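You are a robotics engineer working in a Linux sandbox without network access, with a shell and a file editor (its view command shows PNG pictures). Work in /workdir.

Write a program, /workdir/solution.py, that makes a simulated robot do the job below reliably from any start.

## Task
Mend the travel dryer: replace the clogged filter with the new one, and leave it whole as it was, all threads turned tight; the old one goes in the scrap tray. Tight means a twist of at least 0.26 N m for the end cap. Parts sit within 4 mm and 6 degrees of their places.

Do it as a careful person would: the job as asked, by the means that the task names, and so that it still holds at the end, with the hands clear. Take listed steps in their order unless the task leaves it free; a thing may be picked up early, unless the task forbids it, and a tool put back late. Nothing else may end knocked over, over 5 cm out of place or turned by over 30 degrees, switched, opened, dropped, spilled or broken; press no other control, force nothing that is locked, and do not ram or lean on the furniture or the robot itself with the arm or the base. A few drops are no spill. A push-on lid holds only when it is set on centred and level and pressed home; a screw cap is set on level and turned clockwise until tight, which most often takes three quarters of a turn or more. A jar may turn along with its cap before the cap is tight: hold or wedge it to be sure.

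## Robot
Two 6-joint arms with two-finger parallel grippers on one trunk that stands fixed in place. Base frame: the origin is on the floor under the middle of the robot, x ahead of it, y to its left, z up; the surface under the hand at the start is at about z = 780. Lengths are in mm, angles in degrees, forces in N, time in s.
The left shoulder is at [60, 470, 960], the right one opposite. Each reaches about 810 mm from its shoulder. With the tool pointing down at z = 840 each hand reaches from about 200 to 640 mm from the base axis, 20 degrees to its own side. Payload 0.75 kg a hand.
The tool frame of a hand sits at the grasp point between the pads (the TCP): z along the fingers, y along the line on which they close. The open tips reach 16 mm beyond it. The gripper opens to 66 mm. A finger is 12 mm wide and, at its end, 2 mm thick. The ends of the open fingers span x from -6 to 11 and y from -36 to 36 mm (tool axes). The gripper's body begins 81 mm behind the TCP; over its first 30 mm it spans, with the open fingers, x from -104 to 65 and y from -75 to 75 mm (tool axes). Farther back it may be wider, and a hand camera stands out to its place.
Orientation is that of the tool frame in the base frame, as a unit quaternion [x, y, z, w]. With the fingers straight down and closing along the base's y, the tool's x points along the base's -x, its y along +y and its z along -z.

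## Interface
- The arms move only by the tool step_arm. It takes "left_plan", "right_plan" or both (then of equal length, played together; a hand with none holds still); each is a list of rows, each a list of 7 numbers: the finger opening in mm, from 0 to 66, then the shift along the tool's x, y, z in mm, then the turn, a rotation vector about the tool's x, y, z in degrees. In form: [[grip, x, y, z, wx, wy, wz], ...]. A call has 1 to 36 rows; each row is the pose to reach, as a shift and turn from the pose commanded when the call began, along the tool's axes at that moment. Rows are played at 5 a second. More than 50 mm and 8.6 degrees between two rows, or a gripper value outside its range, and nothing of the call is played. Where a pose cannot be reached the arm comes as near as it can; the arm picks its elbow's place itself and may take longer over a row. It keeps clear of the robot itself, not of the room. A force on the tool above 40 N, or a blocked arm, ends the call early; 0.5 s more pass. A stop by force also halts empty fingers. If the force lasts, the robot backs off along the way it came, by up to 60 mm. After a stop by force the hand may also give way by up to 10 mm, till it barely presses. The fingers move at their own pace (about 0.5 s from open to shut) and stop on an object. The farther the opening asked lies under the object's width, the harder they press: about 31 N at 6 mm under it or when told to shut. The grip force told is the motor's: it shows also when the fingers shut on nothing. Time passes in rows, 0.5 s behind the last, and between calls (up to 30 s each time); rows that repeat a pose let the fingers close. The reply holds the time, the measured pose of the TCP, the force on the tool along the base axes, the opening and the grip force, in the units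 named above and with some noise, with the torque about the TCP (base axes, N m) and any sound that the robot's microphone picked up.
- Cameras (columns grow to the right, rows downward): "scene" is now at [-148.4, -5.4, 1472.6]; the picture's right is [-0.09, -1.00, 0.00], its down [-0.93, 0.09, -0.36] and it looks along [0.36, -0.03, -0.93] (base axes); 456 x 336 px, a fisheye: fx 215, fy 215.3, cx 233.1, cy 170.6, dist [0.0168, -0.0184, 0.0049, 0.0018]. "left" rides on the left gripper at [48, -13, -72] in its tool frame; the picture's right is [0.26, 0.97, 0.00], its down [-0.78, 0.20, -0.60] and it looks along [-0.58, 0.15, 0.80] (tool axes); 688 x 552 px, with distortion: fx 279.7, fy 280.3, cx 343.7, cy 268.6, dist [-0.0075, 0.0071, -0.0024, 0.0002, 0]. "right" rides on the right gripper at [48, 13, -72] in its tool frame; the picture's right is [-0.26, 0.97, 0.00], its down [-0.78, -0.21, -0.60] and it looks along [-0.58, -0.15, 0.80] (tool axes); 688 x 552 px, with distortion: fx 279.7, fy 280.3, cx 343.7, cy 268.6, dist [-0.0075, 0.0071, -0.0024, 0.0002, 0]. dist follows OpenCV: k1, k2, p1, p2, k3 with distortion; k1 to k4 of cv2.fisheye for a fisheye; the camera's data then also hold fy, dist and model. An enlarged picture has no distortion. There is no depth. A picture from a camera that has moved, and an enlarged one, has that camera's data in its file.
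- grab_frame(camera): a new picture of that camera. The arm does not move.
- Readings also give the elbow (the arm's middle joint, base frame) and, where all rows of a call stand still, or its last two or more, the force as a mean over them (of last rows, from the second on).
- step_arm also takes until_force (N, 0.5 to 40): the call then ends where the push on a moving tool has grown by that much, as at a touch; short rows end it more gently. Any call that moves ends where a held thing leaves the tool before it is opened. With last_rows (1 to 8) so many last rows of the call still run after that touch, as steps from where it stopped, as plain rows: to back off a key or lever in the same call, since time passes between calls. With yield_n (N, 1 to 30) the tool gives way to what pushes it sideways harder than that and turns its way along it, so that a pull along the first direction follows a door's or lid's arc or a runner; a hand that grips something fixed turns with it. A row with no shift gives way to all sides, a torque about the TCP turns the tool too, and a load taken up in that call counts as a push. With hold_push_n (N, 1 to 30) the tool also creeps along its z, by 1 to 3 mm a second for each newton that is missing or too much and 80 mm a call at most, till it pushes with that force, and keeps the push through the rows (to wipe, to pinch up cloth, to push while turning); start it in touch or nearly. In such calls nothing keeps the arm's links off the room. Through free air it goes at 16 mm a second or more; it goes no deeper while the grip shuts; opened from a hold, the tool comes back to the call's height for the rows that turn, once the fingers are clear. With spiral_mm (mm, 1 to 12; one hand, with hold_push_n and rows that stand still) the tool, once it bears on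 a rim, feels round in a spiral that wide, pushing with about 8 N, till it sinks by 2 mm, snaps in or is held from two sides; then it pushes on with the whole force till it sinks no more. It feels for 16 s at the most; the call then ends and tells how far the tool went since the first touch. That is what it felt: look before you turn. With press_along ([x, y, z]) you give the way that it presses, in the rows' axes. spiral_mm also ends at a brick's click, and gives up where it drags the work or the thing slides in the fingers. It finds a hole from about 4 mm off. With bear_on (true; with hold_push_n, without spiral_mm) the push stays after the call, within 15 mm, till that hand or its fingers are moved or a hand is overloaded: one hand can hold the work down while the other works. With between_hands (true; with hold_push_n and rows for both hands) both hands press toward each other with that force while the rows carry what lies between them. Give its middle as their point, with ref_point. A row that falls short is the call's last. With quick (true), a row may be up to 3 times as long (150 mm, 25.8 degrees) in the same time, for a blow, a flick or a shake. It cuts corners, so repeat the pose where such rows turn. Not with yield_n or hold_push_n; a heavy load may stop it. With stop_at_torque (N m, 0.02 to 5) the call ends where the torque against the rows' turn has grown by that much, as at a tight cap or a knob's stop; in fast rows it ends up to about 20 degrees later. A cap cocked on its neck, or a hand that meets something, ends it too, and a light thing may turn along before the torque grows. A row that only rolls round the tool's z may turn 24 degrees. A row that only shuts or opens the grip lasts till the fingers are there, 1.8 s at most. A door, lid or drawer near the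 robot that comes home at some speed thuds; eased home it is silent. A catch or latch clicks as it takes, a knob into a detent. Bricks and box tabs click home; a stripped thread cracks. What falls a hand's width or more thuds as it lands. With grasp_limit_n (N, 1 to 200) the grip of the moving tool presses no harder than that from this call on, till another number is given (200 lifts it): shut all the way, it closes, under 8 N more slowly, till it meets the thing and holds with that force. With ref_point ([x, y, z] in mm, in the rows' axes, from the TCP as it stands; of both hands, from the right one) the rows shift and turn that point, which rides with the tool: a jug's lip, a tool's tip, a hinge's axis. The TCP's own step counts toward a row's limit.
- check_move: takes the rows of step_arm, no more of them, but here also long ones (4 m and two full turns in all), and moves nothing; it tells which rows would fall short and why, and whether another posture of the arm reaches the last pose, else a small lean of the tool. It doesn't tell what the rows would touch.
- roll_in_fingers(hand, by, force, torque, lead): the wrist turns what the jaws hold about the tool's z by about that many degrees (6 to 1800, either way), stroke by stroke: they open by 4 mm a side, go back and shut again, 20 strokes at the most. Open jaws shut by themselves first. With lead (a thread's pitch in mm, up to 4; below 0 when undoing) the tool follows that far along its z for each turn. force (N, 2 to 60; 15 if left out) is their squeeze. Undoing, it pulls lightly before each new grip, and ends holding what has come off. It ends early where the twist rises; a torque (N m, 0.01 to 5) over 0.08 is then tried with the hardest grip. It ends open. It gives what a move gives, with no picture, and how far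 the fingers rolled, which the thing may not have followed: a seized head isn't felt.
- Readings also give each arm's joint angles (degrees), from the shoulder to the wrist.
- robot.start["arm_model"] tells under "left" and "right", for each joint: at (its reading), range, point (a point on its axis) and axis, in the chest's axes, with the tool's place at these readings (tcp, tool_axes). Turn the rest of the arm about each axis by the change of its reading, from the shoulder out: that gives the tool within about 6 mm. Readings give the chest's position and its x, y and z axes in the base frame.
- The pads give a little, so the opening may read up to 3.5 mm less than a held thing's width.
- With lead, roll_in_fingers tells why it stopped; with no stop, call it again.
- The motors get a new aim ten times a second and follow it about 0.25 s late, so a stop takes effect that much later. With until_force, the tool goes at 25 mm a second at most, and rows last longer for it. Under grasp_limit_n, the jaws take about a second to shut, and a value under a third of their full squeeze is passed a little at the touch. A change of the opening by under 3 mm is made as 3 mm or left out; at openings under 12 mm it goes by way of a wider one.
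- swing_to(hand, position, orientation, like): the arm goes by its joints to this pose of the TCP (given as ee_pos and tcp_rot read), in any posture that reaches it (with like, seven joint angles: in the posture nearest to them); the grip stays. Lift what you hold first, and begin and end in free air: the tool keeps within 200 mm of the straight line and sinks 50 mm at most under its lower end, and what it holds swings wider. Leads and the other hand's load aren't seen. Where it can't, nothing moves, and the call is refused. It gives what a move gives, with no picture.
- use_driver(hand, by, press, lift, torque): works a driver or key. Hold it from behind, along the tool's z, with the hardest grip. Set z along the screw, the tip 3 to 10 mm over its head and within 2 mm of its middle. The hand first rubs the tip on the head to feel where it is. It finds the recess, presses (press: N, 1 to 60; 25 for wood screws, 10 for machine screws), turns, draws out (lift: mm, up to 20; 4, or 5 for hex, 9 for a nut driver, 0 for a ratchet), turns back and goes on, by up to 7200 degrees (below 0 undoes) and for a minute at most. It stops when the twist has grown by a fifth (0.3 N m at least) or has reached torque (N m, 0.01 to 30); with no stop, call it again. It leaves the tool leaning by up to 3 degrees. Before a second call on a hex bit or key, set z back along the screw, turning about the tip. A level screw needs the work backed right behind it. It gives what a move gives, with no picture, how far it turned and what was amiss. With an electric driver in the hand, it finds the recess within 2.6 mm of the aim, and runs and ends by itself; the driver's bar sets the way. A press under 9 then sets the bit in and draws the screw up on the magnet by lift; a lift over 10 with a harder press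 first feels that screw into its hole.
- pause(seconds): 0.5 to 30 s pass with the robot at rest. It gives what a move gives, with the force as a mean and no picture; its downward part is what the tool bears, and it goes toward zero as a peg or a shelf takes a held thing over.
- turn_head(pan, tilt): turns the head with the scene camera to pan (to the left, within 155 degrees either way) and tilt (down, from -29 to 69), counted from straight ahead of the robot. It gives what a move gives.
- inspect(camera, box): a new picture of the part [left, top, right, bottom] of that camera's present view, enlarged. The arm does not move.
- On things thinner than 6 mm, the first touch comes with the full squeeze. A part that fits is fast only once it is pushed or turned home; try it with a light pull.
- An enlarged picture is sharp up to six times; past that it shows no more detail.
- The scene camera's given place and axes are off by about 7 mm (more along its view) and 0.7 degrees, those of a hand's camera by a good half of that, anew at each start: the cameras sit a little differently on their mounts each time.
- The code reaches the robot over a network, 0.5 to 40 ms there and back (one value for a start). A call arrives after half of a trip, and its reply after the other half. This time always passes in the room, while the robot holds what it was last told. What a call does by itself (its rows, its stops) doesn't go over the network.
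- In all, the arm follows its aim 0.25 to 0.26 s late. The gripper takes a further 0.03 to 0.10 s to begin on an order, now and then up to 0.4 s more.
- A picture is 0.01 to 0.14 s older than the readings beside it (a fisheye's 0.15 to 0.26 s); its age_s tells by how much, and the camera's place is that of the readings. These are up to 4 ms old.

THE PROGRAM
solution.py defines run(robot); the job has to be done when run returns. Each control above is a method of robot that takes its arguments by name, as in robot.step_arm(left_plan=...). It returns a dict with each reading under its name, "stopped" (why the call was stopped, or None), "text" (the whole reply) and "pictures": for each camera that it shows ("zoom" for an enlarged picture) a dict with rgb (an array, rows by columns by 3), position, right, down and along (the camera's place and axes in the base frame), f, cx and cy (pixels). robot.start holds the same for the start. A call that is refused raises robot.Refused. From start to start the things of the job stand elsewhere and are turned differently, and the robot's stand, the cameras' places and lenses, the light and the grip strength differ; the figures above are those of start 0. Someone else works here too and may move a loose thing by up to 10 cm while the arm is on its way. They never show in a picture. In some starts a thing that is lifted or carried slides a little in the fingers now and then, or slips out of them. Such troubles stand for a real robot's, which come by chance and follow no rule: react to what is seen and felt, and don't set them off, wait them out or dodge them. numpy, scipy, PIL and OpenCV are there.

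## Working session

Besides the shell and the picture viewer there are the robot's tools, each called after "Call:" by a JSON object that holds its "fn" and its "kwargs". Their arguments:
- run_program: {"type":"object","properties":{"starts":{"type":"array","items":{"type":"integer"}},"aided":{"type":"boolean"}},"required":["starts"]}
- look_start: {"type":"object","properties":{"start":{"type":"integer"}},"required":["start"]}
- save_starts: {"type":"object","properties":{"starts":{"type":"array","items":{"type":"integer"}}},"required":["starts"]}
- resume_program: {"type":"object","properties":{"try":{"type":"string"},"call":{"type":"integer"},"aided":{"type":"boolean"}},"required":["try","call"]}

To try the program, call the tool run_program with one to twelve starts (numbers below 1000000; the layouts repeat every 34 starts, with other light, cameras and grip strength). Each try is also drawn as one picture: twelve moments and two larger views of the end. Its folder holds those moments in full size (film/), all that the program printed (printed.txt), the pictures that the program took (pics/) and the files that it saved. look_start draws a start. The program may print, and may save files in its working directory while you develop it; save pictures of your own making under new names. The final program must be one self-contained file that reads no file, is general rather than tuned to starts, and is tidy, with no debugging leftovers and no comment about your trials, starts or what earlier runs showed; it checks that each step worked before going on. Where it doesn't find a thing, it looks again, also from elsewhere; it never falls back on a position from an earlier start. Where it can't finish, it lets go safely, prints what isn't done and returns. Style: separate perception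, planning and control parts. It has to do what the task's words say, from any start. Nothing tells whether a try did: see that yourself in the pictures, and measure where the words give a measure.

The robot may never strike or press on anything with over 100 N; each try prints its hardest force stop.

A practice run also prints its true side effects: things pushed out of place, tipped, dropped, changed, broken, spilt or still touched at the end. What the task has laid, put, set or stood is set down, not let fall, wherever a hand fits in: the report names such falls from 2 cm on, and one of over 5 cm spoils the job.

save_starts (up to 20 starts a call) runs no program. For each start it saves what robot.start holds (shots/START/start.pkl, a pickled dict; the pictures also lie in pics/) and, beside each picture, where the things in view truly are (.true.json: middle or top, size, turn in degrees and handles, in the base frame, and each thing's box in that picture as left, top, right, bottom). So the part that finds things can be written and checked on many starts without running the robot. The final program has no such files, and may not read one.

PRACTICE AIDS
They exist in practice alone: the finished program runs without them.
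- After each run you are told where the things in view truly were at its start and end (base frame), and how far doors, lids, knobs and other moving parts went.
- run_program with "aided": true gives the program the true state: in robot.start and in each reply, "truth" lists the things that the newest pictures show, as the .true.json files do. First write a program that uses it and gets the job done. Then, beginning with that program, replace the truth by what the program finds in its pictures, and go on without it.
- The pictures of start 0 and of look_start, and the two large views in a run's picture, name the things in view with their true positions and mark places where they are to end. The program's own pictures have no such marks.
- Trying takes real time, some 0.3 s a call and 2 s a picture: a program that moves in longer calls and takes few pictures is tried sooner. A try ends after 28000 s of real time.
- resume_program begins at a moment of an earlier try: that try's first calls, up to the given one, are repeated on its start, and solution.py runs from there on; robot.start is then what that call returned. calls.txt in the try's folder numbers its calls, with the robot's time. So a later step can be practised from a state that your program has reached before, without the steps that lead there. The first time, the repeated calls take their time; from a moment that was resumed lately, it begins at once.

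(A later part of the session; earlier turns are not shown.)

```bash
cd /workdir; cat dev/p_plan.py dev/p_arm.py
```

```text
# ======================================================================================================================
# Planning
# ======================================================================================================================

SHOULDERS = {"left": np.array([60.0, 470.0, 960.0]), "right": np.array([60.0, -470.0, 960.0])}
HAND_LENGTH = 200.0                     # from the wrist to the TCP
ARM_LENGTH = 606.0                      # from the shoulder to the wrist, stretched
ARM_SPAN = (250.0, 596.0)               # usable distances from the shoulder to the wrist
LEAST_BEND = 20.0                       # of the wrist, which is singular when straight
BASE_FRONT = 255.0                      # near the table, the robot's base is in the way up to this x
PINCH = np.array([0.0, 0.0, 9.0])       # tool point that goes on a gripped part's axis
TRAVEL_HEIGHT = TABLE + 235
HAND_BOXES = np.array([[[-14, -50, -25], [15, 50, 16]], [[-24, -65, -66], [21, 65, -25]],
                       [[-25, -77, -111], [25, 77, -66]], [[-110, -30, -135], [0, 30, -65]],
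                       [[25, -28, -95], [65, 28, -58]], [[-35, -35, -235], [35, 35, -111]]], float)


def bearing(side, point):
    offset = np.asarray(point)[:2] - SHOULDERS[side][:2]
    return np.degrees(np.arctan2(offset[1], offset[0]))


def nearest_first(point):
    return sorted(SHOULDERS, key=lambda side: np.linalg.norm(point - SHOULDERS[side]))


@dataclass(frozen=True)
class Stance:
    """How a hand stands over a place: leaning outward, and swivelled from the line through its shoulder."""
    side: str
    lean: float
    swivel: float = 0.0

    @property
    def upright(self):
        """The vertical in the tool frame."""
        return turn([0, self.lean, 0]) @ -UP

    def axes(self, point):
        heading = bearing(self.side, point) + self.swivel
        return turn(UP * heading) @ turn([0, -self.lean, 0]) @ np.diag([-1.0, 1.0, -1.0])

    def pose(self, point):
        """The tool pose that pinches at this point."""
        axes = self.axes(point)
        return point - axes @ PINCH, axes

    def vantage(self, point):
        """A pose above this point, from which the camera sees it aslant; on the dryer, with the body under it."""
        tcp, axes = self.pose(point + 60 * UP)
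        back = 48 if point[2] > BODY_TOP - 20 else max(30 - 1.5 * self.lean, 0)
        return tcp + back * unit(axes[:, 0] * [1, 1, 0]), axes


def lean_for(axis):
    """The lean at which an axis, given in the tool frame, stands upright."""
    return float(np.degrees(np.arctan2(-axis[0], -axis[2])))


def wrist_offset(side, tcp, axes):
    return tcp - HAND_LENGTH * axes[:, 2] - SHOULDERS[side]


def in_reach(side, tcp, axes, spare=0.0):
    wrist = wrist_offset(side, tcp, axes)
    span = np.linalg.norm(wrist)
    if not ARM_SPAN[0] <= span <= ARM_SPAN[1] - spare:
        return False
    forearm = turn(unit(np.cross(UP, wrist)) * np.degrees(np.arccos(span / ARM_LENGTH))) @ wrist
    return angle_between(forearm, axes[:, 2]) > LEAST_BEND


def leaned_into_reach(side, tcp, axes):
    """The tool's axes, leaned outward as far as the arm needs to stretch to this point."""
    across = turn(UP * bearing(side, tcp)) @ [0, -1.0, 0]
    options = (turn(across * lean) @ axes for lean in range(0, 42, 3))
    return next((leaned for leaned in options if np.linalg.norm(wrist_offset(side, tcp, leaned)) < ARM_SPAN[1] - 6),
                axes)


def lookout(side, point):
    """A pose high over the table from which the hand's camera has this point clear of the fingers."""
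    for lean in range(0, 46, 5):
        axes = Stance(side, lean).axes(point)
        sight = axes @ [-25, 0, 230]
        tcp = point + sight * (TRAVEL_HEIGHT - point[2]) / sight[2]
        if in_reach(side, tcp, axes, 6):
            break
    return tcp, axes


def dryer_obstacle(dryer, handle):
    """Balls (x, y, z, radius) that enclose the dryer and the stand's post."""
    foot = np.append(dryer[:2], 0.0)
    return np.array([[*(foot + UP * z), 30] for z in np.arange(TABLE + 20, BODY_TOP + 20, 15)]
                    + [[*(foot + UP * HANDLE_HEIGHT + handle * out), 18] for out in range(30, 145, 10)]
                    + [[*(foot + UP * z + handle * 105), 15] for z in np.arange(TABLE + 15, HANDLE_HEIGHT, 15)])


def leaflet_obstacle(foot):
    """Balls that cover the leaflet's face, which leans back from its foot."""
    if foot is None:
        return np.zeros((0, 4))
    along = unit(foot[0] - foot[1])
    bases = np.linspace(foot[0] + 20 * along, foot[1] - 20 * along, 24)
    rises = np.linspace(0 * UP, np.cross(along, UP) * LEAFLET_DEPTH + UP * LEAFLET_HEIGHT, 16)
    return np.array([[*(base + rise), 6] for base in bases for rise in rises])


def finger_obstacle(tcp, axes):
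    """Balls just outside the tips of the open fingers."""
    return np.array([[*(tcp + axes @ [0, aside, 12]), 3] for aside in (-42, 42)])


def clearance(tcp, axes, balls):
    """Least gap between the balls and the hand on its way straight down to this pose."""
    balls = balls[np.linalg.norm(balls[:, :2] - tcp[:2], axis=1) < 220]
    local = (balls[:, None, :3] - tcp - np.outer(range(0, 120, 20), UP)) @ axes
    outside = np.maximum(HAND_BOXES[:, 0] - local[:, :, None], local[:, :, None] - HAND_BOXES[:, 1])
    return (np.linalg.norm(np.maximum(outside, 0), axis=-1).min(axis=(1, 2)) - balls[:, 3]).min(initial=100.0)


def rated_stance(side, lean, point, balls):
    """The merit of the best stance with this lean at a point on the dryer or the table, and that stance; or None."""
    if point[2] > BODY_TOP - 20:
        stance = Stance(side, lean)
        return (0.0, stance) if in_reach(side, *stance.pose(point + 40 * UP), 10) else None
    options = []
    for swivel in range(-120, 121, 15):
        stance = Stance(side, lean, swivel)
        pose = stance.pose(point)
        gap = clearance(*pose, balls) if in_reach(side, *pose, 4) else 0.0
        if gap > 12:
            cramped = max(BASE_FRONT + 15 + lean - point[0], 0) * lean / 10
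            options.append((min(gap - 40, 0) - 0.1 * abs(swivel) - cramped, stance))
    return max(options, key=lambda option: option[0], default=None)


def plan_carry(source, target, balls):
    """The stance in which to take a part at one point so that it can be set upright at another, or None."""
    options = []
    for side in SHOULDERS:
        for lean in range(0, 41, 5):
            take, put = (rated_stance(side, lean, point, balls) for point in (source, target))
            if take and put:
                options.append((take[0] + put[0] - 0.4 * abs(lean - 20), take[1]))
    return max(options, key=lambda option: option[0], default=(0, None))[1]


def plan_take_off(point, axis):
    """Stances that take a part off the dryer, best first, each with the lean that then has the part upright.

    A part that hangs askew is gripped across its slant.
    """
    options = []
    for side, lean, swivel in product(SHOULDERS, range(0, 41, 10), range(-120, 121, 10)):
        stance = Stance(side, lean, swivel)
        held = axis @ stance.axes(point)
        if abs(held[1]) < 0.15 and -5 < lean_for(held) < 45 and in_reach(side, *stance.pose(point + 40 * UP), 10):
            cost = abs(lean - 21) + 0.3 * abs(swivel) + 100 * abs(held[1]) + nearest_first(point).index(side)
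            options.append((cost, stance, lean_for(held)))
    return [option[1:] for option in sorted(options, key=lambda option: option[0])]


def plan_strokes(point, tilts):
    """Stances for turning the cap at this point, best first, with how far the hand can swivel to either side."""
    for lean, sweep in ((0, 155), (12, 60), (16, 60), (20, 55), (25, 50), (30, 45), (35, 40), (40, 30)):
        for side in nearest_first(point):
            poses = [Stance(side, lean, swivel).pose(point + 8 * UP) for swivel in (-sweep, sweep)]
            if all(in_reach(side, tcp, tilts[side].T @ axes, 10) for tcp, axes in poses):
                yield Stance(side, lean), sweep


def plan_parking(side, lean, part, spots, balls):
    """The best of these spots (merit, place) for this hand to stand the part on, or None."""
    best = (-np.inf, None)
    for merit, spot in sorted(spots, key=lambda item: -item[0]):
        if merit <= best[0]:
            break
        rating = spot[0] > BASE_FRONT + 25 and rated_stance(side, lean, spot + part.pinch * UP, balls)
        if rating and merit + 2 * rating[0] > best[0]:
            best = merit + 2 * rating[0], spot
    return best[1]


def parking_spots(top, dryer, taken):
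    """Bare places on the table, with their merit: best are roomy ones near the dryer and near the robot."""
    room, xy = free_room(top)[::8, ::8].ravel(), top.xy[::8, ::8].reshape(-1, 2)
    for place in taken:
        room = np.minimum(room, np.linalg.norm(xy - place[:2], axis=1) - 45)
    merit = np.minimum(room, 70) - 0.1 * np.abs(np.linalg.norm(xy - dryer[:2], axis=1) - 220) - 0.15 * xy[:, 0]
    return [(merit[i], np.append(xy[i], TABLE)) for i in np.flatnonzero(room > 42)]


# ======================================================================================================================
# Control
# ======================================================================================================================

OPEN = 66.0
STILL = np.zeros(3), np.zeros(3)


class Trouble(Exception):
    """A step didn't work."""


class Rig:
    """The robot and its latest readings."""

    def __init__(self, robot):
        self.robot, self.readings = robot, robot.start

    def call(self, name, **arguments):
        try:
            reply = getattr(self.robot, name)(**arguments)
        except self.robot.Refused as refusal:
            raise Trouble(f"{name} was refused: {refusal}") from refusal
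        if "left_ee_pos" in reply:
            self.readings = reply
        return reply

    def picture(self, camera, middle=None, size=None, frame=None):
        """A new picture; with middle and size (pixels), that part of the frame enlarged."""
        if middle is None:
            return self.call("grab_frame", camera=camera)["pictures"][camera]
        corner = np.clip(middle - size / 2, 0, frame - size)
        box = [int(v) for v in (*corner, *(corner + size))]
        return self.call("inspect", camera=camera, box=box)["pictures"]["zoom"]


class Head:
    """The head and its camera."""

    def __init__(self, rig):
        self.rig = rig
        self.wide = None

    def face_table(self):
        self.rig.call("turn_head", pan=4, tilt=52)
        self.wide = View(self.rig.picture("scene"))

    def look(self, point, size):
        """A view of so many of the wide view's pixels about a point, enlarged."""
        return View(self.rig.picture("scene", self.wide.project(point), np.full(2, size), self.wide.size))


class Arm:
    """One arm with its gripper and camera. Its poses are corrected for the tilt that the readings miss."""

    def __init__(self, rig, side):
        self.rig, self.side = rig, side
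        self.opening = OPEN
        self.tilt = np.zeros(3)         # rotation vector, in axes that turn with the arm about its shoulder
        self.camera = None              # the wide view in the tool frame
        self.camera_turn = np.eye(3)
        self.part = self.held = None    # what it holds, and its placed shape in the tool frame

    def reading(self, name):
        return np.array(self.rig.readings[f"{self.side}_{name}"], float)

    def correction(self, tcp):
        return turn(turn(UP * bearing(self.side, tcp)) @ self.tilt)

    @property
    def read_pose(self):
        return self.reading("ee_pos"), Rotation.from_quat(self.reading("tcp_rot")).as_matrix()

    @property
    def pose(self):
        tcp, axes = self.read_pose
        return tcp, self.correction(tcp) @ axes

    @property
    def pinch_point(self):
        tcp, axes = self.pose
        return tcp + axes @ PINCH

    @property
    def width(self):
        return float(self.reading("grip_width"))

    @property
    def swivel(self):
        tcp, axes = self.pose
        return (np.degrees(np.arctan2(-axes[0, 1], axes[1, 1])) - bearing(self.side, tcp) + 180) % 360 - 180

    @property
    def twist(self):
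        """The torque against a clockwise turn about the vertical, from the joint that rolls the hand."""
        along = -self.pose[1][:, 2]
        return float(self.reading("moment") @ along / along[2])

    @property
    def carried(self):
        """What it holds, in the base frame."""
        return self.held.moved(*self.pose)

    @property
    def holds(self):
        return abs(self.width - self.part.width) < 4

    @property
    def lean(self):
        """How far the tool leans when the held part is upright."""
        return lean_for(self.held.axis)

    def holding_pose(self, stance, origin):
        """The tool pose, near the stance's, that has the held part upright with its underside here."""
        axes = stance.axes(origin)
        axes = turn(swing(axes @ self.held.axis, UP)) @ axes
        return origin - axes @ self.held.origin, axes

    # Moves

    def play(self, steps, **options):
        """Play steps (shift, rotation vector; along the tool's axes). Returns why they were stopped, or None."""
        rows = [[float(v) for v in (self.opening, *shift, *rotation)] for shift, rotation in steps]
        return self.rig.call("step_arm", **{f"{self.side}_plan": rows}, **options)["stopped"]

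    def move(self, tcp, axes, stride=30.0, **options):
        """Go straight to a pose. Each call also takes up what the soft joints have left of the last one."""
        while True:
            start, start_axes = self.read_pose
            shift = start_axes.T @ (tcp - start)
            rotation = turn_vector(start_axes.T @ self.correction(tcp).T @ axes)
            count = int(max(np.linalg.norm(shift) / stride, np.linalg.norm(rotation) / 7.5)) + 1
            shares = np.minimum(np.arange(1, min(count + 1, 36) + 1) / count, 1)
            stopped = self.play([(shift * share, rotation * share) for share in shares], **options)
            if stopped or count <= 36:
                return stopped

    def go(self, tcp, axes, stride=30.0):
        """Move through free air, leaning the tool where the pose is out of reach."""
        correction = self.correction(tcp)
        stopped = self.move(tcp, correction @ leaned_into_reach(self.side, tcp, correction.T @ axes), stride)
        if stopped:
            raise Trouble(f"the {self.side} arm was stopped: {stopped}")

    def rise(self, height):
        tcp, axes = self.pose
        for _ in range(2):
            if self.pose[0][2] < height - 12:
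                self.go(np.append(tcp[:2], height), axes)

    def back_off(self):
        """Draw the open fingers sideways off the cap: one that rubs on it while rising takes the dryer along."""
        tcp, axes = self.pose
        back = unit(axes[:, 0] * [1, 1, 0])
        back *= np.sign(back @ (SHOULDERS[self.side] - tcp))
        self.play([(way * back @ axes, np.zeros(3)) for way in (8, 16, 24, 30, 30)])

    def travel(self, tcp, axes):
        """Go up, across and down, so as to arrive from above."""
        start = self.pose[0]
        far = np.linalg.norm((tcp - start)[:2]) > 45
        height = max(tcp[2] + 15, TRAVEL_HEIGHT if far else 0)
        if far:
            self.rise(height)
        if abs(self.swivel) > 55:
            self.spin(-self.swivel)
        self.go(np.append(tcp[:2], height), axes)
        self.go(tcp, axes)

    def withdraw(self):
        """Go aside, out of the other arm's way and out of the head's sight of the table."""
        rest = SHOULDERS[self.side] * [0, 0.85, 0] + [290, 0, TABLE + 280]
        if np.linalg.norm(self.pose[0] - rest) > 30:
            self.travel(rest, Stance(self.side, self.lean if self.part else -10).axes(rest))

    def creep(self, tcp, axes):
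        """Go up or down in short steps, steering sideways: the joints' friction then acts steadily.

        Returns whether it got there.
        """
        way = np.sign(tcp[2] - self.pose[0][2])
        unanswered = 0.0
        while unanswered < (25 if way < 0 else 40):
            here, here_axes = self.pose
            left = way * (tcp[2] - here[2])
            if left < 0.8:
                return True
            step = min(left + 0.5, 3.0 if left < 12 else 6.0)
            if self.move(here + np.append(0.6 * (tcp - here)[:2], way * step),
                         turn(0.3 * turn_vector(axes @ here_axes.T)) @ here_axes):
                break
            unanswered += step - way * (self.pose[0][2] - here[2])
        return False

    def lower(self, tcp, axes, tolerance):
        """Creep down to a pose; again, from higher up, where that ends too far aside. Returns whether it got down."""
        for again in range(4):
            if again:
                self.go(tcp + 35 * UP, axes)
            if not self.creep(tcp, axes):
                return False
            if level_distance(self.pose[0], tcp) < tolerance + 0.3 * again:
                break
        return True

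    def touch_down(self, way, force):
        """Go straight down, by this way at most, till something bears this force. Returns whether something does."""
        tcp, axes = self.pose
        for _ in range(4):
            before = self.pose[0][2]
            if not self.move(tcp - way * UP, axes, 3.0, until_force=force):
                return False
            # The joints' friction can stop the move as well, so it counts only once the hand gets no further.
            if before - self.pose[0][2] < 2.5 or not self.holds:
                break
        return True

    def spin(self, angle, axis=-UP, shift=np.zeros(3), trim=np.zeros(3), pace=20.0, **options):
        """Turn about an axis (tool frame) through the middle of the held part, or else the pinch point.

        The shift and the trim, a small rotation vector, are in the base frame and are spread over the turn.
        """
        shift, trim = self.pose[1].T @ shift, self.pose[1].T @ trim
        pivot = self.held.at(self.part.pinch) if self.part else PINCH
        if axis[0] or trim.any():
            pace = min(pace, 7.5)
        count = min(int((abs(angle) + np.linalg.norm(trim)) / pace) + 1, 35)
        steps = []
        for share in np.minimum(np.arange(1, count + 2) / count, 1):
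            rotation = axis * angle * share
            if trim.any():
                rotation = turn_vector(turn(trim * share) @ turn(rotation))
            steps.append((pivot - turn(rotation) @ pivot + shift * share, rotation))
        return self.play(steps, **options)

    def grip(self, part, seen, squeeze):
        self.opening = 0.0
        self.play([STILL] * 3, grasp_limit_n=squeeze)
        if abs(self.width - part.width) > 4:
            raise Trouble(f"the fingers missed the {part.name}")
        self.part, self.held = part, seen.relative_to(*self.pose)
        self.held.origin[1] = 0.0

    def open(self, opening=OPEN):
        self.opening, self.part, self.held = opening, None, None
        self.play([STILL] * 2)

    # Sight

    def calibrate(self):
        """Find the camera's true place on the hand from the open fingers. Returns how well they fitted."""
        picture = self.rig.picture(self.side)
        tcp, axes = self.read_pose
        given = picture_axes(picture) @ axes
        self.camera = View(picture, axes.T @ (picture["position"] - tcp), given)
        quality = calibrate_mount(self.camera, self.width)
        self.camera_turn = given.T @ self.camera.axes
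        return quality

    def look(self, point, zoom=2.0):
        """A view from the hand, enlarged about a point."""
        tcp, axes = self.pose
        size = self.camera.size
        picture = (self.rig.picture(self.side) if zoom == 1 else
                   self.rig.picture(self.side, self.camera.project(axes.T @ (point - tcp)), size / zoom, size))
        view = View(picture, tcp + axes @ self.camera.position,
                    picture_axes(picture) @ self.read_pose[1] @ self.camera_turn @ axes.T)
        view.blockers = [Fingers(tcp, axes, self.width)]
        return view

    def learn_tilt(self, upright):
        """Correct the poses by a thing that is known to stand upright. Returns that thing, corrected too."""
        tcp = self.pose[0]
        change = swing(upright.axis, UP)
        self.tilt += turn(UP * -bearing(self.side, tcp)) @ change
        return upright.moved(tcp - turn(change) @ tcp, turn(change))
```

```bash
cd /workdir; cat dev/p_round.py dev/p_shapes.py dev/p_scene.py
```

```text
# ======================================================================================================================
# Perception: fitting round things
# ======================================================================================================================

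class Shape:
    """A body of revolution about z.

    rims: circles (radius, z, cue); walls: conical outlines (r0, z0, r1, z1, cue);
    solids: tubes (bore radius, r0, z0, r1, z1) that hide what lies behind them.
    """

    def __init__(self, rims=(), walls=(), solids=()):
        self.rims, self.walls, self.solids = list(rims), list(walls), list(solids)

    def raised(self, dz):
        return Shape([(r, z + dz, cue) for r, z, cue in self.rims],
                     [(r0, z0 + dz, r1, z1 + dz, cue) for r0, z0, r1, z1, cue in self.walls],
                     [(bore, r0, z0 + dz, r1, z1 + dz) for bore, r0, z0, r1, z1 in self.solids])

    def __add__(self, other):
        return Shape(self.rims + other.rims, self.walls + other.walls, self.solids + other.solids)

    def hides(self, points, eye):
        """Which lines of sight from the eye to the points (own frame) cross a solid."""
        sight = eye - points
        rise = np.where(np.abs(sight[:, 2]) < 1e-6, 1e-6, sight[:, 2])
        nearest = -np.sum(points[:, :2] * sight[:, :2], axis=1) / np.maximum(np.sum(sight[:, :2] ** 2, axis=1), 1e-9)
        hidden = np.zeros(len(points), bool)
        for bore, r0, z0, r1, z1 in self.solids:
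            ends = np.clip([(z0 + 0.05 - points[:, 2]) / rise, (z1 - 0.05 - points[:, 2]) / rise], 0, 1)
            first, last = ends.min(axis=0), ends.max(axis=0)
            probes = points + np.array([first, last, np.clip(nearest, first, last)])[..., None] * sight
            radii = np.hypot(probes[..., 0], probes[..., 1])
            inside = radii < np.interp(probes[..., 2], [z0, z1], [r0, r1]) - 0.05
            hidden |= (last > first) & inside.any(axis=0) & (radii.max(axis=0) > bore + 0.05)
        return hidden

    def outline(self, eye):
        """Edge points seen from the eye (own frame), with tangents, outward directions and cues."""
        bearing, distance = np.arctan2(eye[1], eye[0]), max(np.hypot(eye[0], eye[1]), 1e-6)
        pieces = []
        for radius, z, cue in self.rims:
            phi = bearing + np.linspace(0, 2 * np.pi, int(radius * 2.5) + 12, endpoint=False)
            radial = np.column_stack([np.cos(phi), np.sin(phi), 0 * phi])
            pieces.append((radial * radius + UP * z, np.cross(UP, radial), radial, cue))
        for r0, z0, r1, z1, cue in self.walls:
            t = np.tile(np.linspace(0.15, 0.85, int(abs(z1 - z0) / 2.5) + 1), 2)
            radius, z, slope = r0 + t * (r1 - r0), z0 + t * (z1 - z0), (r1 - r0) / (z1 - z0)
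            cosine = (radius + slope * (eye[2] - z)) / distance
            phi = bearing + np.arccos(np.clip(cosine, -1, 1)) * np.repeat([-1, 1], len(t) // 2)
            radial = np.column_stack([np.cos(phi), np.sin(phi), 0 * phi])
            keep = np.abs(cosine) < 0.95
            pieces.append(((radial * radius[:, None] + np.outer(z, UP))[keep], (radial * slope + UP)[keep],
                           radial[keep], cue))
        points, tangents, outwards = (np.vstack([piece[k] for piece in pieces]) for k in range(3))
        cues = np.concatenate([np.full(len(piece[0]), piece[3]) for piece in pieces])
        seen = ~self.hides(points, eye)
        return points[seen], tangents[seen], outwards[seen], cues[seen]


class Placed:
    """A shape at a place: its origin, its axis, and how well a picture bore it out (0 to 1)."""

    def __init__(self, shape, origin, axis, quality=0.0):
        self.shape, self.origin, self.axis = shape, np.array(origin, float), unit(axis)
        self.quality = quality

    def at(self, height):
        return self.origin + height * self.axis

    def moved(self, shift, axes):
        return Placed(self.shape, shift + axes @ self.origin, axes @ self.axis, self.quality)

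    def relative_to(self, tcp, axes):
        return self.moved(-axes.T @ tcp, axes.T)

    def hides(self, points, view):
        frame = frame_about(self.axis)
        return self.shape.hides((points - self.origin) @ frame, (view.position - self.origin) @ frame)

    def edges(self, view):
        frame = frame_about(self.axis)
        points, tangents, outwards, cues = self.shape.outline((view.position - self.origin) @ frame)
        points = points @ frame.T + self.origin
        pixels, normals = view.normals(points, tangents @ frame.T, outwards @ frame.T)
        keep = view.shows(points)
        return points[keep], pixels[keep], normals[keep], cues[keep]


# How far edges are sought in the rounds of a fit, in pixels.
COARSE, FINE = (9, 7, 5, 4, 3, 2, 2), (6, 4, 3, 2, 2)


def best_fit(fits):
    return max(fits, key=lambda fit: fit.quality)


def clarity(contrast):
    return np.clip((contrast - 0.02) / 0.06, 0, 1)


def agreement(offsets, contrast):
    return float(np.mean(clarity(contrast) * np.exp(-0.5 * (offsets / 0.9) ** 2)))


def beyond_chance(view, fit):
    """A fit's quality, less what an outline beside it gets: hair and print have edges everywhere."""
    _, pixels, normals, cues = fit.edges(view)
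    if len(pixels) == 0:
        return 0.0
    return fit.quality - np.mean([agreement(*find_edges(view, pixels + aside * normals, normals, cues, 2))
                                  for aside in (-9, -5, 5, 9)])


def refine(view, start, guess, leeway, reaches):
    """Pull a placed shape onto the picture's edges.

    The leeway (sideways and in height in mm, tilt in degrees) is how far it may lie from the guess.
    """
    fit = Placed(start.shape, start.origin, start.axis)
    stiffness = 30 / np.repeat(leeway, (2, 1, 3)) ** 2
    for reach in reaches:
        points, pixels, normals, cues = fit.edges(view)
        if len(points) < 20:
            return Placed(fit.shape, guess.origin, guess.axis)
        offsets, contrast = find_edges(view, pixels, normals, cues, reach)
        fit.quality = agreement(offsets, contrast)
        pull = np.r_[guess.origin - fit.origin, swing(fit.axis, guess.axis)]
        jacobian = view.jacobian(points, normals, fit.origin)
        step = robust_step(jacobian, offsets, clarity(contrast), reach / 2, stiffness, pull)
        fit.origin, fit.axis = fit.origin + step[:3], turn(step[3:]) @ fit.axis
    shift = fit.origin - guess.origin
    off = np.linalg.norm(shift[:2]), abs(shift[2]), angle_between(fit.axis, guess.axis)
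    return fit if np.all(np.subtract(off, leeway) < 1) else Placed(fit.shape, guess.origin, guess.axis)


def likely_places(view, guess, radius, depth, count):
    """The placings within radius (across the picture) and depth (along the sight) whose outline meets most edges."""
    sight = guess.origin - view.position
    distance = np.linalg.norm(sight)
    shrink = max(1.0, 0.8 * view.focal[0] / distance)
    shifts = np.arange(-int(radius), int(radius) + 1.0)
    grey, red = (cv2.GaussianBlur(cv2.resize(image, None, fx=1 / shrink, fy=1 / shrink, interpolation=cv2.INTER_AREA),
                                  (0, 0), 0.8) for image in (view.grey, view.red))
    slopes = np.pad([cv2.Sobel(image, cv2.CV_32F, *order) / 4 / (grey + 25)
                     for image in (grey, red) for order in ((1, 0), (0, 1))], ((0, 0), (1, 1), (1, 1)))
    found = []
    for further in np.linspace(-depth, depth, 2 * int(depth / distance / 0.045) + 3):
        moved = Placed(guess.shape, guess.origin + sight / distance * further, guess.axis)
        points, pixels, normals, cues = moved.edges(view)
        scales = view.focal[0] / ((points - view.position) @ view.axes[2])
        score = np.zeros((len(shifts), len(shifts)), np.float32)
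        for pixel, scale, (nx, ny), cue in zip(pixels, scales, normals, cues):
            columns, rows = ((pixel[:, None] + scale * shifts + 0.5) / shrink + 1).astype(int)
            gx, gy, rx, ry = slopes.take(rows, axis=1, mode="clip").take(columns, axis=2, mode="clip")
            across = edge_response(cue, gx * nx + gy * ny, rx * nx + ry * ny)
            score += np.clip(across - 0.5 * np.abs(gx * ny - gy * nx), -0.03, 0.12)
        score = cv2.GaussianBlur(score, (0, 0), 0.7) / max(len(pixels), 30)
        peaks = np.argwhere(score == cv2.dilate(score, np.ones((7, 7))))
        for row, column in peaks[np.argsort(-score[tuple(peaks.T)])[:count]]:
            origin = moved.origin + shifts[[column, row]] @ view.axes[:2]
            found.append((score[row, column], Placed(guess.shape, origin, guess.axis)))
    return [placed for _, placed in sorted(found, key=lambda item: -item[0])[:count]]


def locate(view, guess, leeway, count=5):
    """Best fit of a shape within a leeway of a guess."""
    def best_from(starts, reaches):
        return best_fit(refine(view, start, guess, leeway, reaches) for start in starts)

    likely = likely_places(view, guess, leeway[0] + leeway[1] / 2, leeway[1] + leeway[0] / 4, count)
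    best = best_from([guess] + likely, COARSE)
    sight = unit(best.origin - view.position)
    up = unit(best.axis - sight * (best.axis @ sight))
    for _ in range(3):
        # Rims that lie close together are easily mistaken for each other, so try the neighbouring places too.
        before = best.quality
        nudges = [0 * up, 2 * up, -2 * up, 4 * sight + up, 4 * sight - up, -4 * sight + up, -4 * sight - up]
        near = best_from([Placed(best.shape, best.origin + nudge, best.axis) for nudge in nudges], FINE)
        best = best_fit([near, best])
        if best.quality < before + 0.03:
            break
    return best


# ======================================================================================================================
# Perception: the dryer and its parts
# ======================================================================================================================

# The dryer's shapes count z from the top of its body, the loose parts' from their undersides.
BODY = Shape(rims=[(28.4, -0.5, RED_INSIDE), (28.9, -4.1, RED_INSIDE), (29.1, -6.5, RED_OUTSIDE),
                   (22.3, -92.3, RED_INSIDE)],
             walls=[(28.8, -50, 28.8, -8, RED_INSIDE), (28.1, -65, 29.0, -53, RED_INSIDE),
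                    (26.0, -80, 28.3, -65, RED_INSIDE)],
             solids=[(0, 28.3, -50, 28.3, -0.6), (0, 27.8, -65, 28.4, -50), (0, 25.7, -80, 27.8, -65),
                     (0, 22.2, -92.3, 25.7, -80)])
SPIGOT = Shape(rims=[(12.3, 0, RED_OUTSIDE)], walls=[(12.6, 1, 12.6, 20, RED_OUTSIDE)], solids=[(0, 12.1, 0, 12.1, 21)])
THREAD = Shape(rims=[(8.95, 31.5, ANY), (10.4, 29.4, ANY)],
               solids=[(0, 9.9, 21, 9.9, 29.4), (0, 9.9, 29.4, 8.85, 31.5)])
FILTER_SHAPE = Shape(rims=[(22.85, 21.3, ANY), (13.1, 21.3, ANY), (22.95, 0, ANY), (13.05, 0, ANY)],
                     walls=[(23.05, 1, 23.05, 21, ANY)], solids=[(13.2, 22.75, 0, 22.75, 21.3)])
COVER_SHAPE = Shape(rims=[(25.55, 24.1, ANY), (12.0, 24.1, ANY), (12.0, 22.1, ANY), (26.4, 0, ANY)],
                    walls=[(26.45, 1, 26.45, 21, ANY)],
                    solids=[(12.1, 25.45, 22.1, 25.45, 24.1), (24, 26.2, 0, 26.2, 22.1)])
CAP_SHAPE = Shape(rims=[(27.4, 13.9, ANY), (28.6, 1.3, DARK_INSIDE)], walls=[(28.65, 1.5, 28.65, 12, DARK_INSIDE)],
                  solids=[(0, 28.4, 1.3, 28.4, 12), (0, 28.4, 12, 27.3, 13.9)])

TABLE = 780.0
BODY_TOP = TABLE + 140
THREAD_TOP, THREAD_LENGTH, PITCH = 31.5, 6.0, 2.0
HANDLE_HEIGHT = TABLE + 105
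TRAY_FLOOR, TRAY_DEPTH = TABLE + 4, 22.0
TRAY_SIZE = np.array([130.0, 110.0])
LEAFLET_WIDTH, LEAFLET_HEIGHT, LEAFLET_DEPTH = 420.0, 265.0, 160.0
TRAY_HUES, DRYER_HUES = (-0.1, 0.115), (0.115, 0.3)
STRAY = 150.0                           # how far round its last place a missing part is looked for first


@dataclass(frozen=True)
class Part:
    name: str
    shape: Shape
    width: float        # between the pads
    height: float
    pinch: float        # height at which it is gripped
    seat: float         # of its underside over the body's top, when fitted
    tone: tuple         # least and greatest brightness of its top, the table's being 1
    squeeze: float


CAP = Part("end cap", CAP_SHAPE, 55.7, 14.0, 10.0, 24.0, (0.0, 0.55), 25)
COVER = Part("mesh cover", COVER_SHAPE, 52.2, 24.1, 16.0, 0.0, (0.4, 1.5), 15)
OLD_FILTER = Part("clogged filter", FILTER_SHAPE, 44.5, 21.3, 15.0, 0.0, (0.0, 0.62), 15)
NEW_FILTER = Part("new filter", FILTER_SHAPE, 44.5, 21.3, 15.0, 0.0, (0.62, 2.0), 15)


def dryer_shape(fitted):
    """The dryer with these parts on it, innermost first."""
    shape = BODY + SPIGOT + THREAD
    for part in fitted:
        shape += part.shape.raised(part.seat)
    return shape


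def locate_dryer(view, guess, fitted, leeway):
    """Fit the dryer with these parts on it. As they have play on the spigot, they only hide in the last fit."""
    whole = locate(view, Placed(dryer_shape(fitted), guess.origin, guess.axis), leeway)
    if whole.quality == 0 or not fitted:
        return whole
    core = dryer_shape([part for part in fitted if part is CAP])
    start = Placed(Shape(core.rims, core.walls, whole.shape.solids), whole.origin, whole.axis)
    return best_fit([refine(view, start, guess, leeway, (6, 5, 4, 3, 2, 2)), whole])


def locate_leaning(view, guess, leeway):
    """Fit a tall shape whose tilt is hardly known. Its near end fits at any tilt, so swing it about that end."""
    fit = locate(view, guess, leeway)
    for step in (0.13, 0.065, 0.035):
        axes = [unit(fit.axis + aside) for aside in circle(step, 7)]
        fit = best_fit([fit] + [refine(view, Placed(fit.shape, fit.at(15) - 15 * axis, axis), guess, leeway, COARSE)
                                for axis in axes])
    return fit


def locate_whole_dryer(view, guess, leeway):
    """Fit the dryer, whatever is on it and however the view is tilted."""
    options = [[NEW_FILTER, COVER, CAP][:count] for count in range(4)]
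    fits = [locate_leaning(view, Placed(dryer_shape(fitted), guess.origin, guess.axis), leeway) for fitted in options]
    rough = best_fit(fits)
    if rough.quality < 0.4:
        body = Shape(BODY.rims, BODY.walls, dryer_shape([COVER, CAP]).solids)
        return best_fit([rough, locate_leaning(view, Placed(body, guess.origin, guess.axis), leeway)])
    return locate_dryer(view, rough, options[fits.index(rough)], (6, 6, 4))


def locate_askew(view, guess, radius):
    """Fit a part that may lean by up to 45 degrees, with the least lean that suits the picture."""
    fits = []
    for leans in ([0 * UP], circle(0.32, 7), circle(0.72, 12)):
        fits += [locate(view, Placed(guess.shape, guess.origin, UP + aside), (radius, 15, 12)) for aside in leans]
        if best_fit(fits).quality > 0.6:
            break
    return best_fit(fits)


def identify(view, guess, leeway):
    """Fit a loose part, or another part where that one's shape suits the thing better."""
    fit = locate(view, guess, leeway)
    rivals = [shape for shape in (FILTER_SHAPE, COVER_SHAPE, CAP_SHAPE) if shape is not guess.shape]
    return best_fit([fit] + [locate(view, Placed(shape, fit.origin, UP), (8, *leeway[1:])) for shape in rivals])


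def locate_on_dryer(view, dryer, part):
    """Fit a part where it belongs on the dryer; the cap may stand anywhere on its thread."""
    rise, leeway = (THREAD_LENGTH / 2, (4, 6, 7)) if part is CAP else (0, (3, 3, 3))
    return locate(view, Placed(part.shape, dryer.at(part.seat + rise), dryer.axis), leeway)


def dryer_rise(before, after, middle):
    """How far the dryer's orange body has risen between two views from the same place."""
    across = unit(np.cross(UP, middle - before.position))
    points = middle + level_grid(80, 1) @ [across, UP, 0 * UP]

    def paint(view, rise):
        red, green, _ = np.moveaxis(sample(view.smooth, view.project(points + rise * UP)), -1, 0)
        return np.clip(10 * (red - green) / (red + green + 20) - 1, 0, 1)

    return min(range(-4, 25), key=lambda rise: np.abs(paint(after, rise) - paint(before, 0)).sum())


# ======================================================================================================================
# Perception: the table from above
# ======================================================================================================================

class TopView:
    """Pictures resampled onto level planes, in colours relative to the table top's."""

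    STEP = 2.0

    def __init__(self, views, low, high):
        self.views = views
        self.xy = np.stack(np.meshgrid(*(np.arange(a, b, self.STEP) for a, b in zip(low, high)), indexing="ij"), -1)
        self.white = np.ones(3)
        colours = self.colours(TABLE).reshape(-1, 3)
        colours = colours[(colours.min(axis=1) > 0.7 * colours.max(axis=1))]
        self.white = np.median(colours[colours[:, 1] >= np.percentile(colours[:, 1], 50)], axis=0)

    def colours(self, z):
        points = np.dstack([self.xy, np.full(self.xy.shape[:2], z)])
        total, weight = 0.0, 1e-6
        for view in self.views:
            pixels = view.project(points)
            share = np.clip(np.minimum(pixels, view.size - 1 - pixels).min(axis=-1, keepdims=True), 0, 20)
            total, weight = total + share * sample(view.smooth, pixels), weight + share
        return (total / weight / self.white).astype(np.float32)

    def painted(self, z, hues):
        """Where the colour is a strong red within these hues (0 is red, 1 yellow)."""
        red, green, blue = np.moveaxis(self.colours(z), -1, 0)
        hue = (green - blue) / np.maximum(red - blue, 0.02)
        return (red - green > 0.16 * (red + green + 0.08)) & (hue > hues[0]) & (hue < hues[1])

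    def disc(self, radius):
        span = np.arange(-int(radius / self.STEP), int(radius / self.STEP) + 1) * self.STEP
        return (np.hypot(span[:, None], span) <= radius).astype(np.uint8)

    def mean_within(self, image, radius):
        disc = self.disc(radius)
        return cv2.filter2D(image.astype(np.float32), -1, disc / disc.sum(), borderType=cv2.BORDER_CONSTANT)

    def value(self, image, xy):
        return sample(image.astype(np.float32), ((np.asarray(xy) - self.xy[0, 0]) / self.STEP)[..., ::-1])

    def peaks(self, score, count):
        cells = np.argwhere(score == cv2.dilate(score, self.disc(12)))
        return [self.xy[tuple(cell)] for cell in cells[np.argsort(-score[tuple(cells.T)])[:count]]]

    def best_view(self, point):
        return min(self.views, key=lambda view: np.abs(view.project(point) / view.size - 0.5).max())


def find_dryer(top, fitted):
    """The dryer's body as a placed shape, or None."""
    layers = [top.mean_within(top.painted(BODY_TOP - depth, DRYER_HUES), 18) for depth in (55, 80, 100)]
    fits = []
    for xy in top.peaks(cv2.GaussianBlur(np.prod(layers, axis=0), (0, 0), 2), 3):
        guess = Placed(dryer_shape(fitted), [*xy, BODY_TOP], UP)
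        fits.append(onto_level(top.best_view(guess.origin), guess, 25))
    best = best_fit(fits)
    return best if best.quality > 0.3 else None


def onto_level(view, guess, radius):
    """Fit a far, upright thing, and take its distance from the known height at which it stands."""
    fit = locate(view, guess, (radius + 12, 25, 1), count=3)
    sight = fit.origin - view.position
    fit.origin = view.position + sight * (guess.origin[2] - view.position[2]) / sight[2]
    return fit


def find_handle(top, dryer):
    """Level direction in which the dryer's handle stands out."""
    directions = circle(1, 120)
    along = dryer.origin + directions[:, None] * np.arange(50, 140, 4)[:, None]
    orange = top.value(top.mean_within(top.painted(HANDLE_HEIGHT, DRYER_HUES), 14), along[..., :2])
    return directions[orange.mean(axis=1).argmax()]


def find_tray(top):
    """Middle of the red tray's floor, or None."""
    red = top.painted(TRAY_FLOOR + TRAY_DEPTH - 6, TRAY_HUES).astype(np.uint8)
    red = cv2.morphologyEx(red, cv2.MORPH_OPEN, top.disc(4))
    _, labels, stats, _ = cv2.connectedComponentsWithStats(cv2.morphologyEx(red, cv2.MORPH_CLOSE, top.disc(12)))
    for label in 1 + np.argsort(-stats[1:, cv2.CC_STAT_AREA])[:3]:
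        middle, size, _ = cv2.minAreaRect(top.xy[labels == label].astype(np.float32))
        if np.all(np.abs(np.sort(size)[::-1] - TRAY_SIZE) < 28):
            return np.array([*middle, TRAY_FLOOR])
    return None


def find_leaflet(top, dryer):
    """The two ends of the foot of the leaflet that stands behind the dryer, left one first; None if none is near."""
    colours = top.colours(TABLE)
    grey = colours.mean(axis=2) + 0.01
    warmth = (colours[..., 0] - colours[..., 2]) / grey
    paper = ((grey > 0.45) & (warmth > 0.06) & (warmth < 0.3)).astype(np.float32)
    offsets = level_grid(250, top.STEP)
    best = (0.25, None)
    for angle in range(-36, 37, 2):
        behind, along, _ = np.moveaxis(offsets @ turn(UP * angle), -1, 0)
        sheet = (behind > 0) & (behind < 30) & (np.abs(along) < LEAFLET_WIDTH / 2)
        beside = ~sheet & (np.abs(behind) < 30) & (np.abs(along) < LEAFLET_WIDTH / 2 + 30)
        score = cv2.filter2D(paper, -1, (1.0 * sheet - beside) / sheet.sum(), borderType=cv2.BORDER_REPLICATE)
        score *= top.xy[..., 0] > dryer[0] + 40
        if score.max() > best[0]:
            middle = np.append(top.xy.reshape(-1, 2)[score.argmax()], TABLE)
            best = score.max(), middle + np.outer([1, -1], turn(UP * angle)[:, 1] * LEAFLET_WIDTH / 2)
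    return best[1]


def ring_score(top, part):
    """How well the edges round each place follow the circles of the part's top."""
    shade = np.log(top.colours(TABLE + part.height + 4) + 0.15)
    gx, gy = (cv2.Sobel(shade, cv2.CV_32F, *order) / 8 for order in ((0, 1), (1, 0)))
    strength = (gx * gx + gy * gy).sum(axis=2) + 0.03 ** 2
    fields = (gx * gx - gy * gy).sum(axis=2) / strength, 2 * (gx * gy).sum(axis=2) / strength
    x, y, _ = np.moveaxis(level_grid(34, top.STEP), -1, 0)
    radii = [radius for radius, z, _ in part.shape.rims if z > part.height - 1]
    rings = sum(np.exp(-0.5 * ((np.hypot(x, y) - radius) / 1.3) ** 2) for radius in radii)
    angle = 2 * np.arctan2(y, x)
    waves = np.cos(angle), np.sin(angle)
    return sum(cv2.filter2D(field, -1, rings * wave / rings.sum()) for field, wave in zip(fields, waves))


def find_parts(top, part, near=None):
    """Things that look like the part, standing upright on or just over the table; the nearest and most alike first."""
    tone = top.colours(TABLE + part.height + 4).mean(axis=2)
    score = ring_score(top, part)
    places = top.peaks(score, 8)
    if near is not None:
        within = np.linalg.norm(top.xy - near[:2], axis=-1) < STRAY
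        places = top.peaks(score * within, 4) + [xy for xy in places if level_distance(xy, near[:2]) > STRAY]
    fits = [onto_level(top.best_view([*xy, TABLE]), Placed(part.shape, [*xy, TABLE + 4], UP), 6) for xy in places
            if part.tone[0] <= np.median(top.value(tone, xy + circle(18, 16)[:, :2])) <= part.tone[1]]
    return sorted((fit for fit in fits if fit.quality > 0.3),
                  key=lambda fit: (near is not None and level_distance(fit.origin, near) > STRAY, -fit.quality))


def follow_tray(view, guess):
    """Middle of the tray's floor from a near view that shows only a part of it, or None."""
    offsets = level_grid(135, 3)
    points = guess + offsets + TRAY_DEPTH * UP
    seen = view.shows(points.reshape(-1, 3)).reshape(points.shape[:2])
    red, green, _ = np.moveaxis(sample(view.smooth, view.project(points)), -1, 0)
    painted = seen & (red - green > 0.16 * (red + green) + 10)
    if not painted.any():
        return None
    table = seen & ~painted & (green > 0.6 * np.median(red[painted]))
    squares = [np.abs(offsets @ turn(UP * angle)).max(axis=-1) < TRAY_SIZE.mean() / 2 for angle in range(0, 90, 3)]
    score = np.max([cv2.filter2D(1.0 * painted - table, -1, 1.0 * square, borderType=cv2.BORDER_CONSTANT)
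                    for square in squares], axis=0) / squares[0].sum()
    score = cv2.GaussianBlur(score, (0, 0), 2) - 0.0008 * np.linalg.norm(offsets, axis=-1)
    offset = offsets.reshape(-1, 3)[score.argmax()]
    return guess + offset if np.linalg.norm(offset) < 45 and score.max() > 0.2 else None


def free_room(top):
    """For each place, the distance to the nearest spot that isn't seen to be bare table."""
    colours = cv2.GaussianBlur(top.colours(TABLE), (0, 0), 0.8)
    grey = colours.mean(axis=2)
    shade = np.log(colours + 0.05)
    edge = np.hypot(cv2.Sobel(shade, cv2.CV_32F, 1, 0), cv2.Sobel(shade, cv2.CV_32F, 0, 1)).max(axis=2) / 8
    bare = (grey > 0.5) & (np.ptp(colours, axis=2) < 0.12 * grey) & (edge < 0.06)
    return cv2.distanceTransform(np.pad(bare, 1).astype(np.uint8), cv2.DIST_L2, 5)[1:-1, 1:-1] * top.STEP
```

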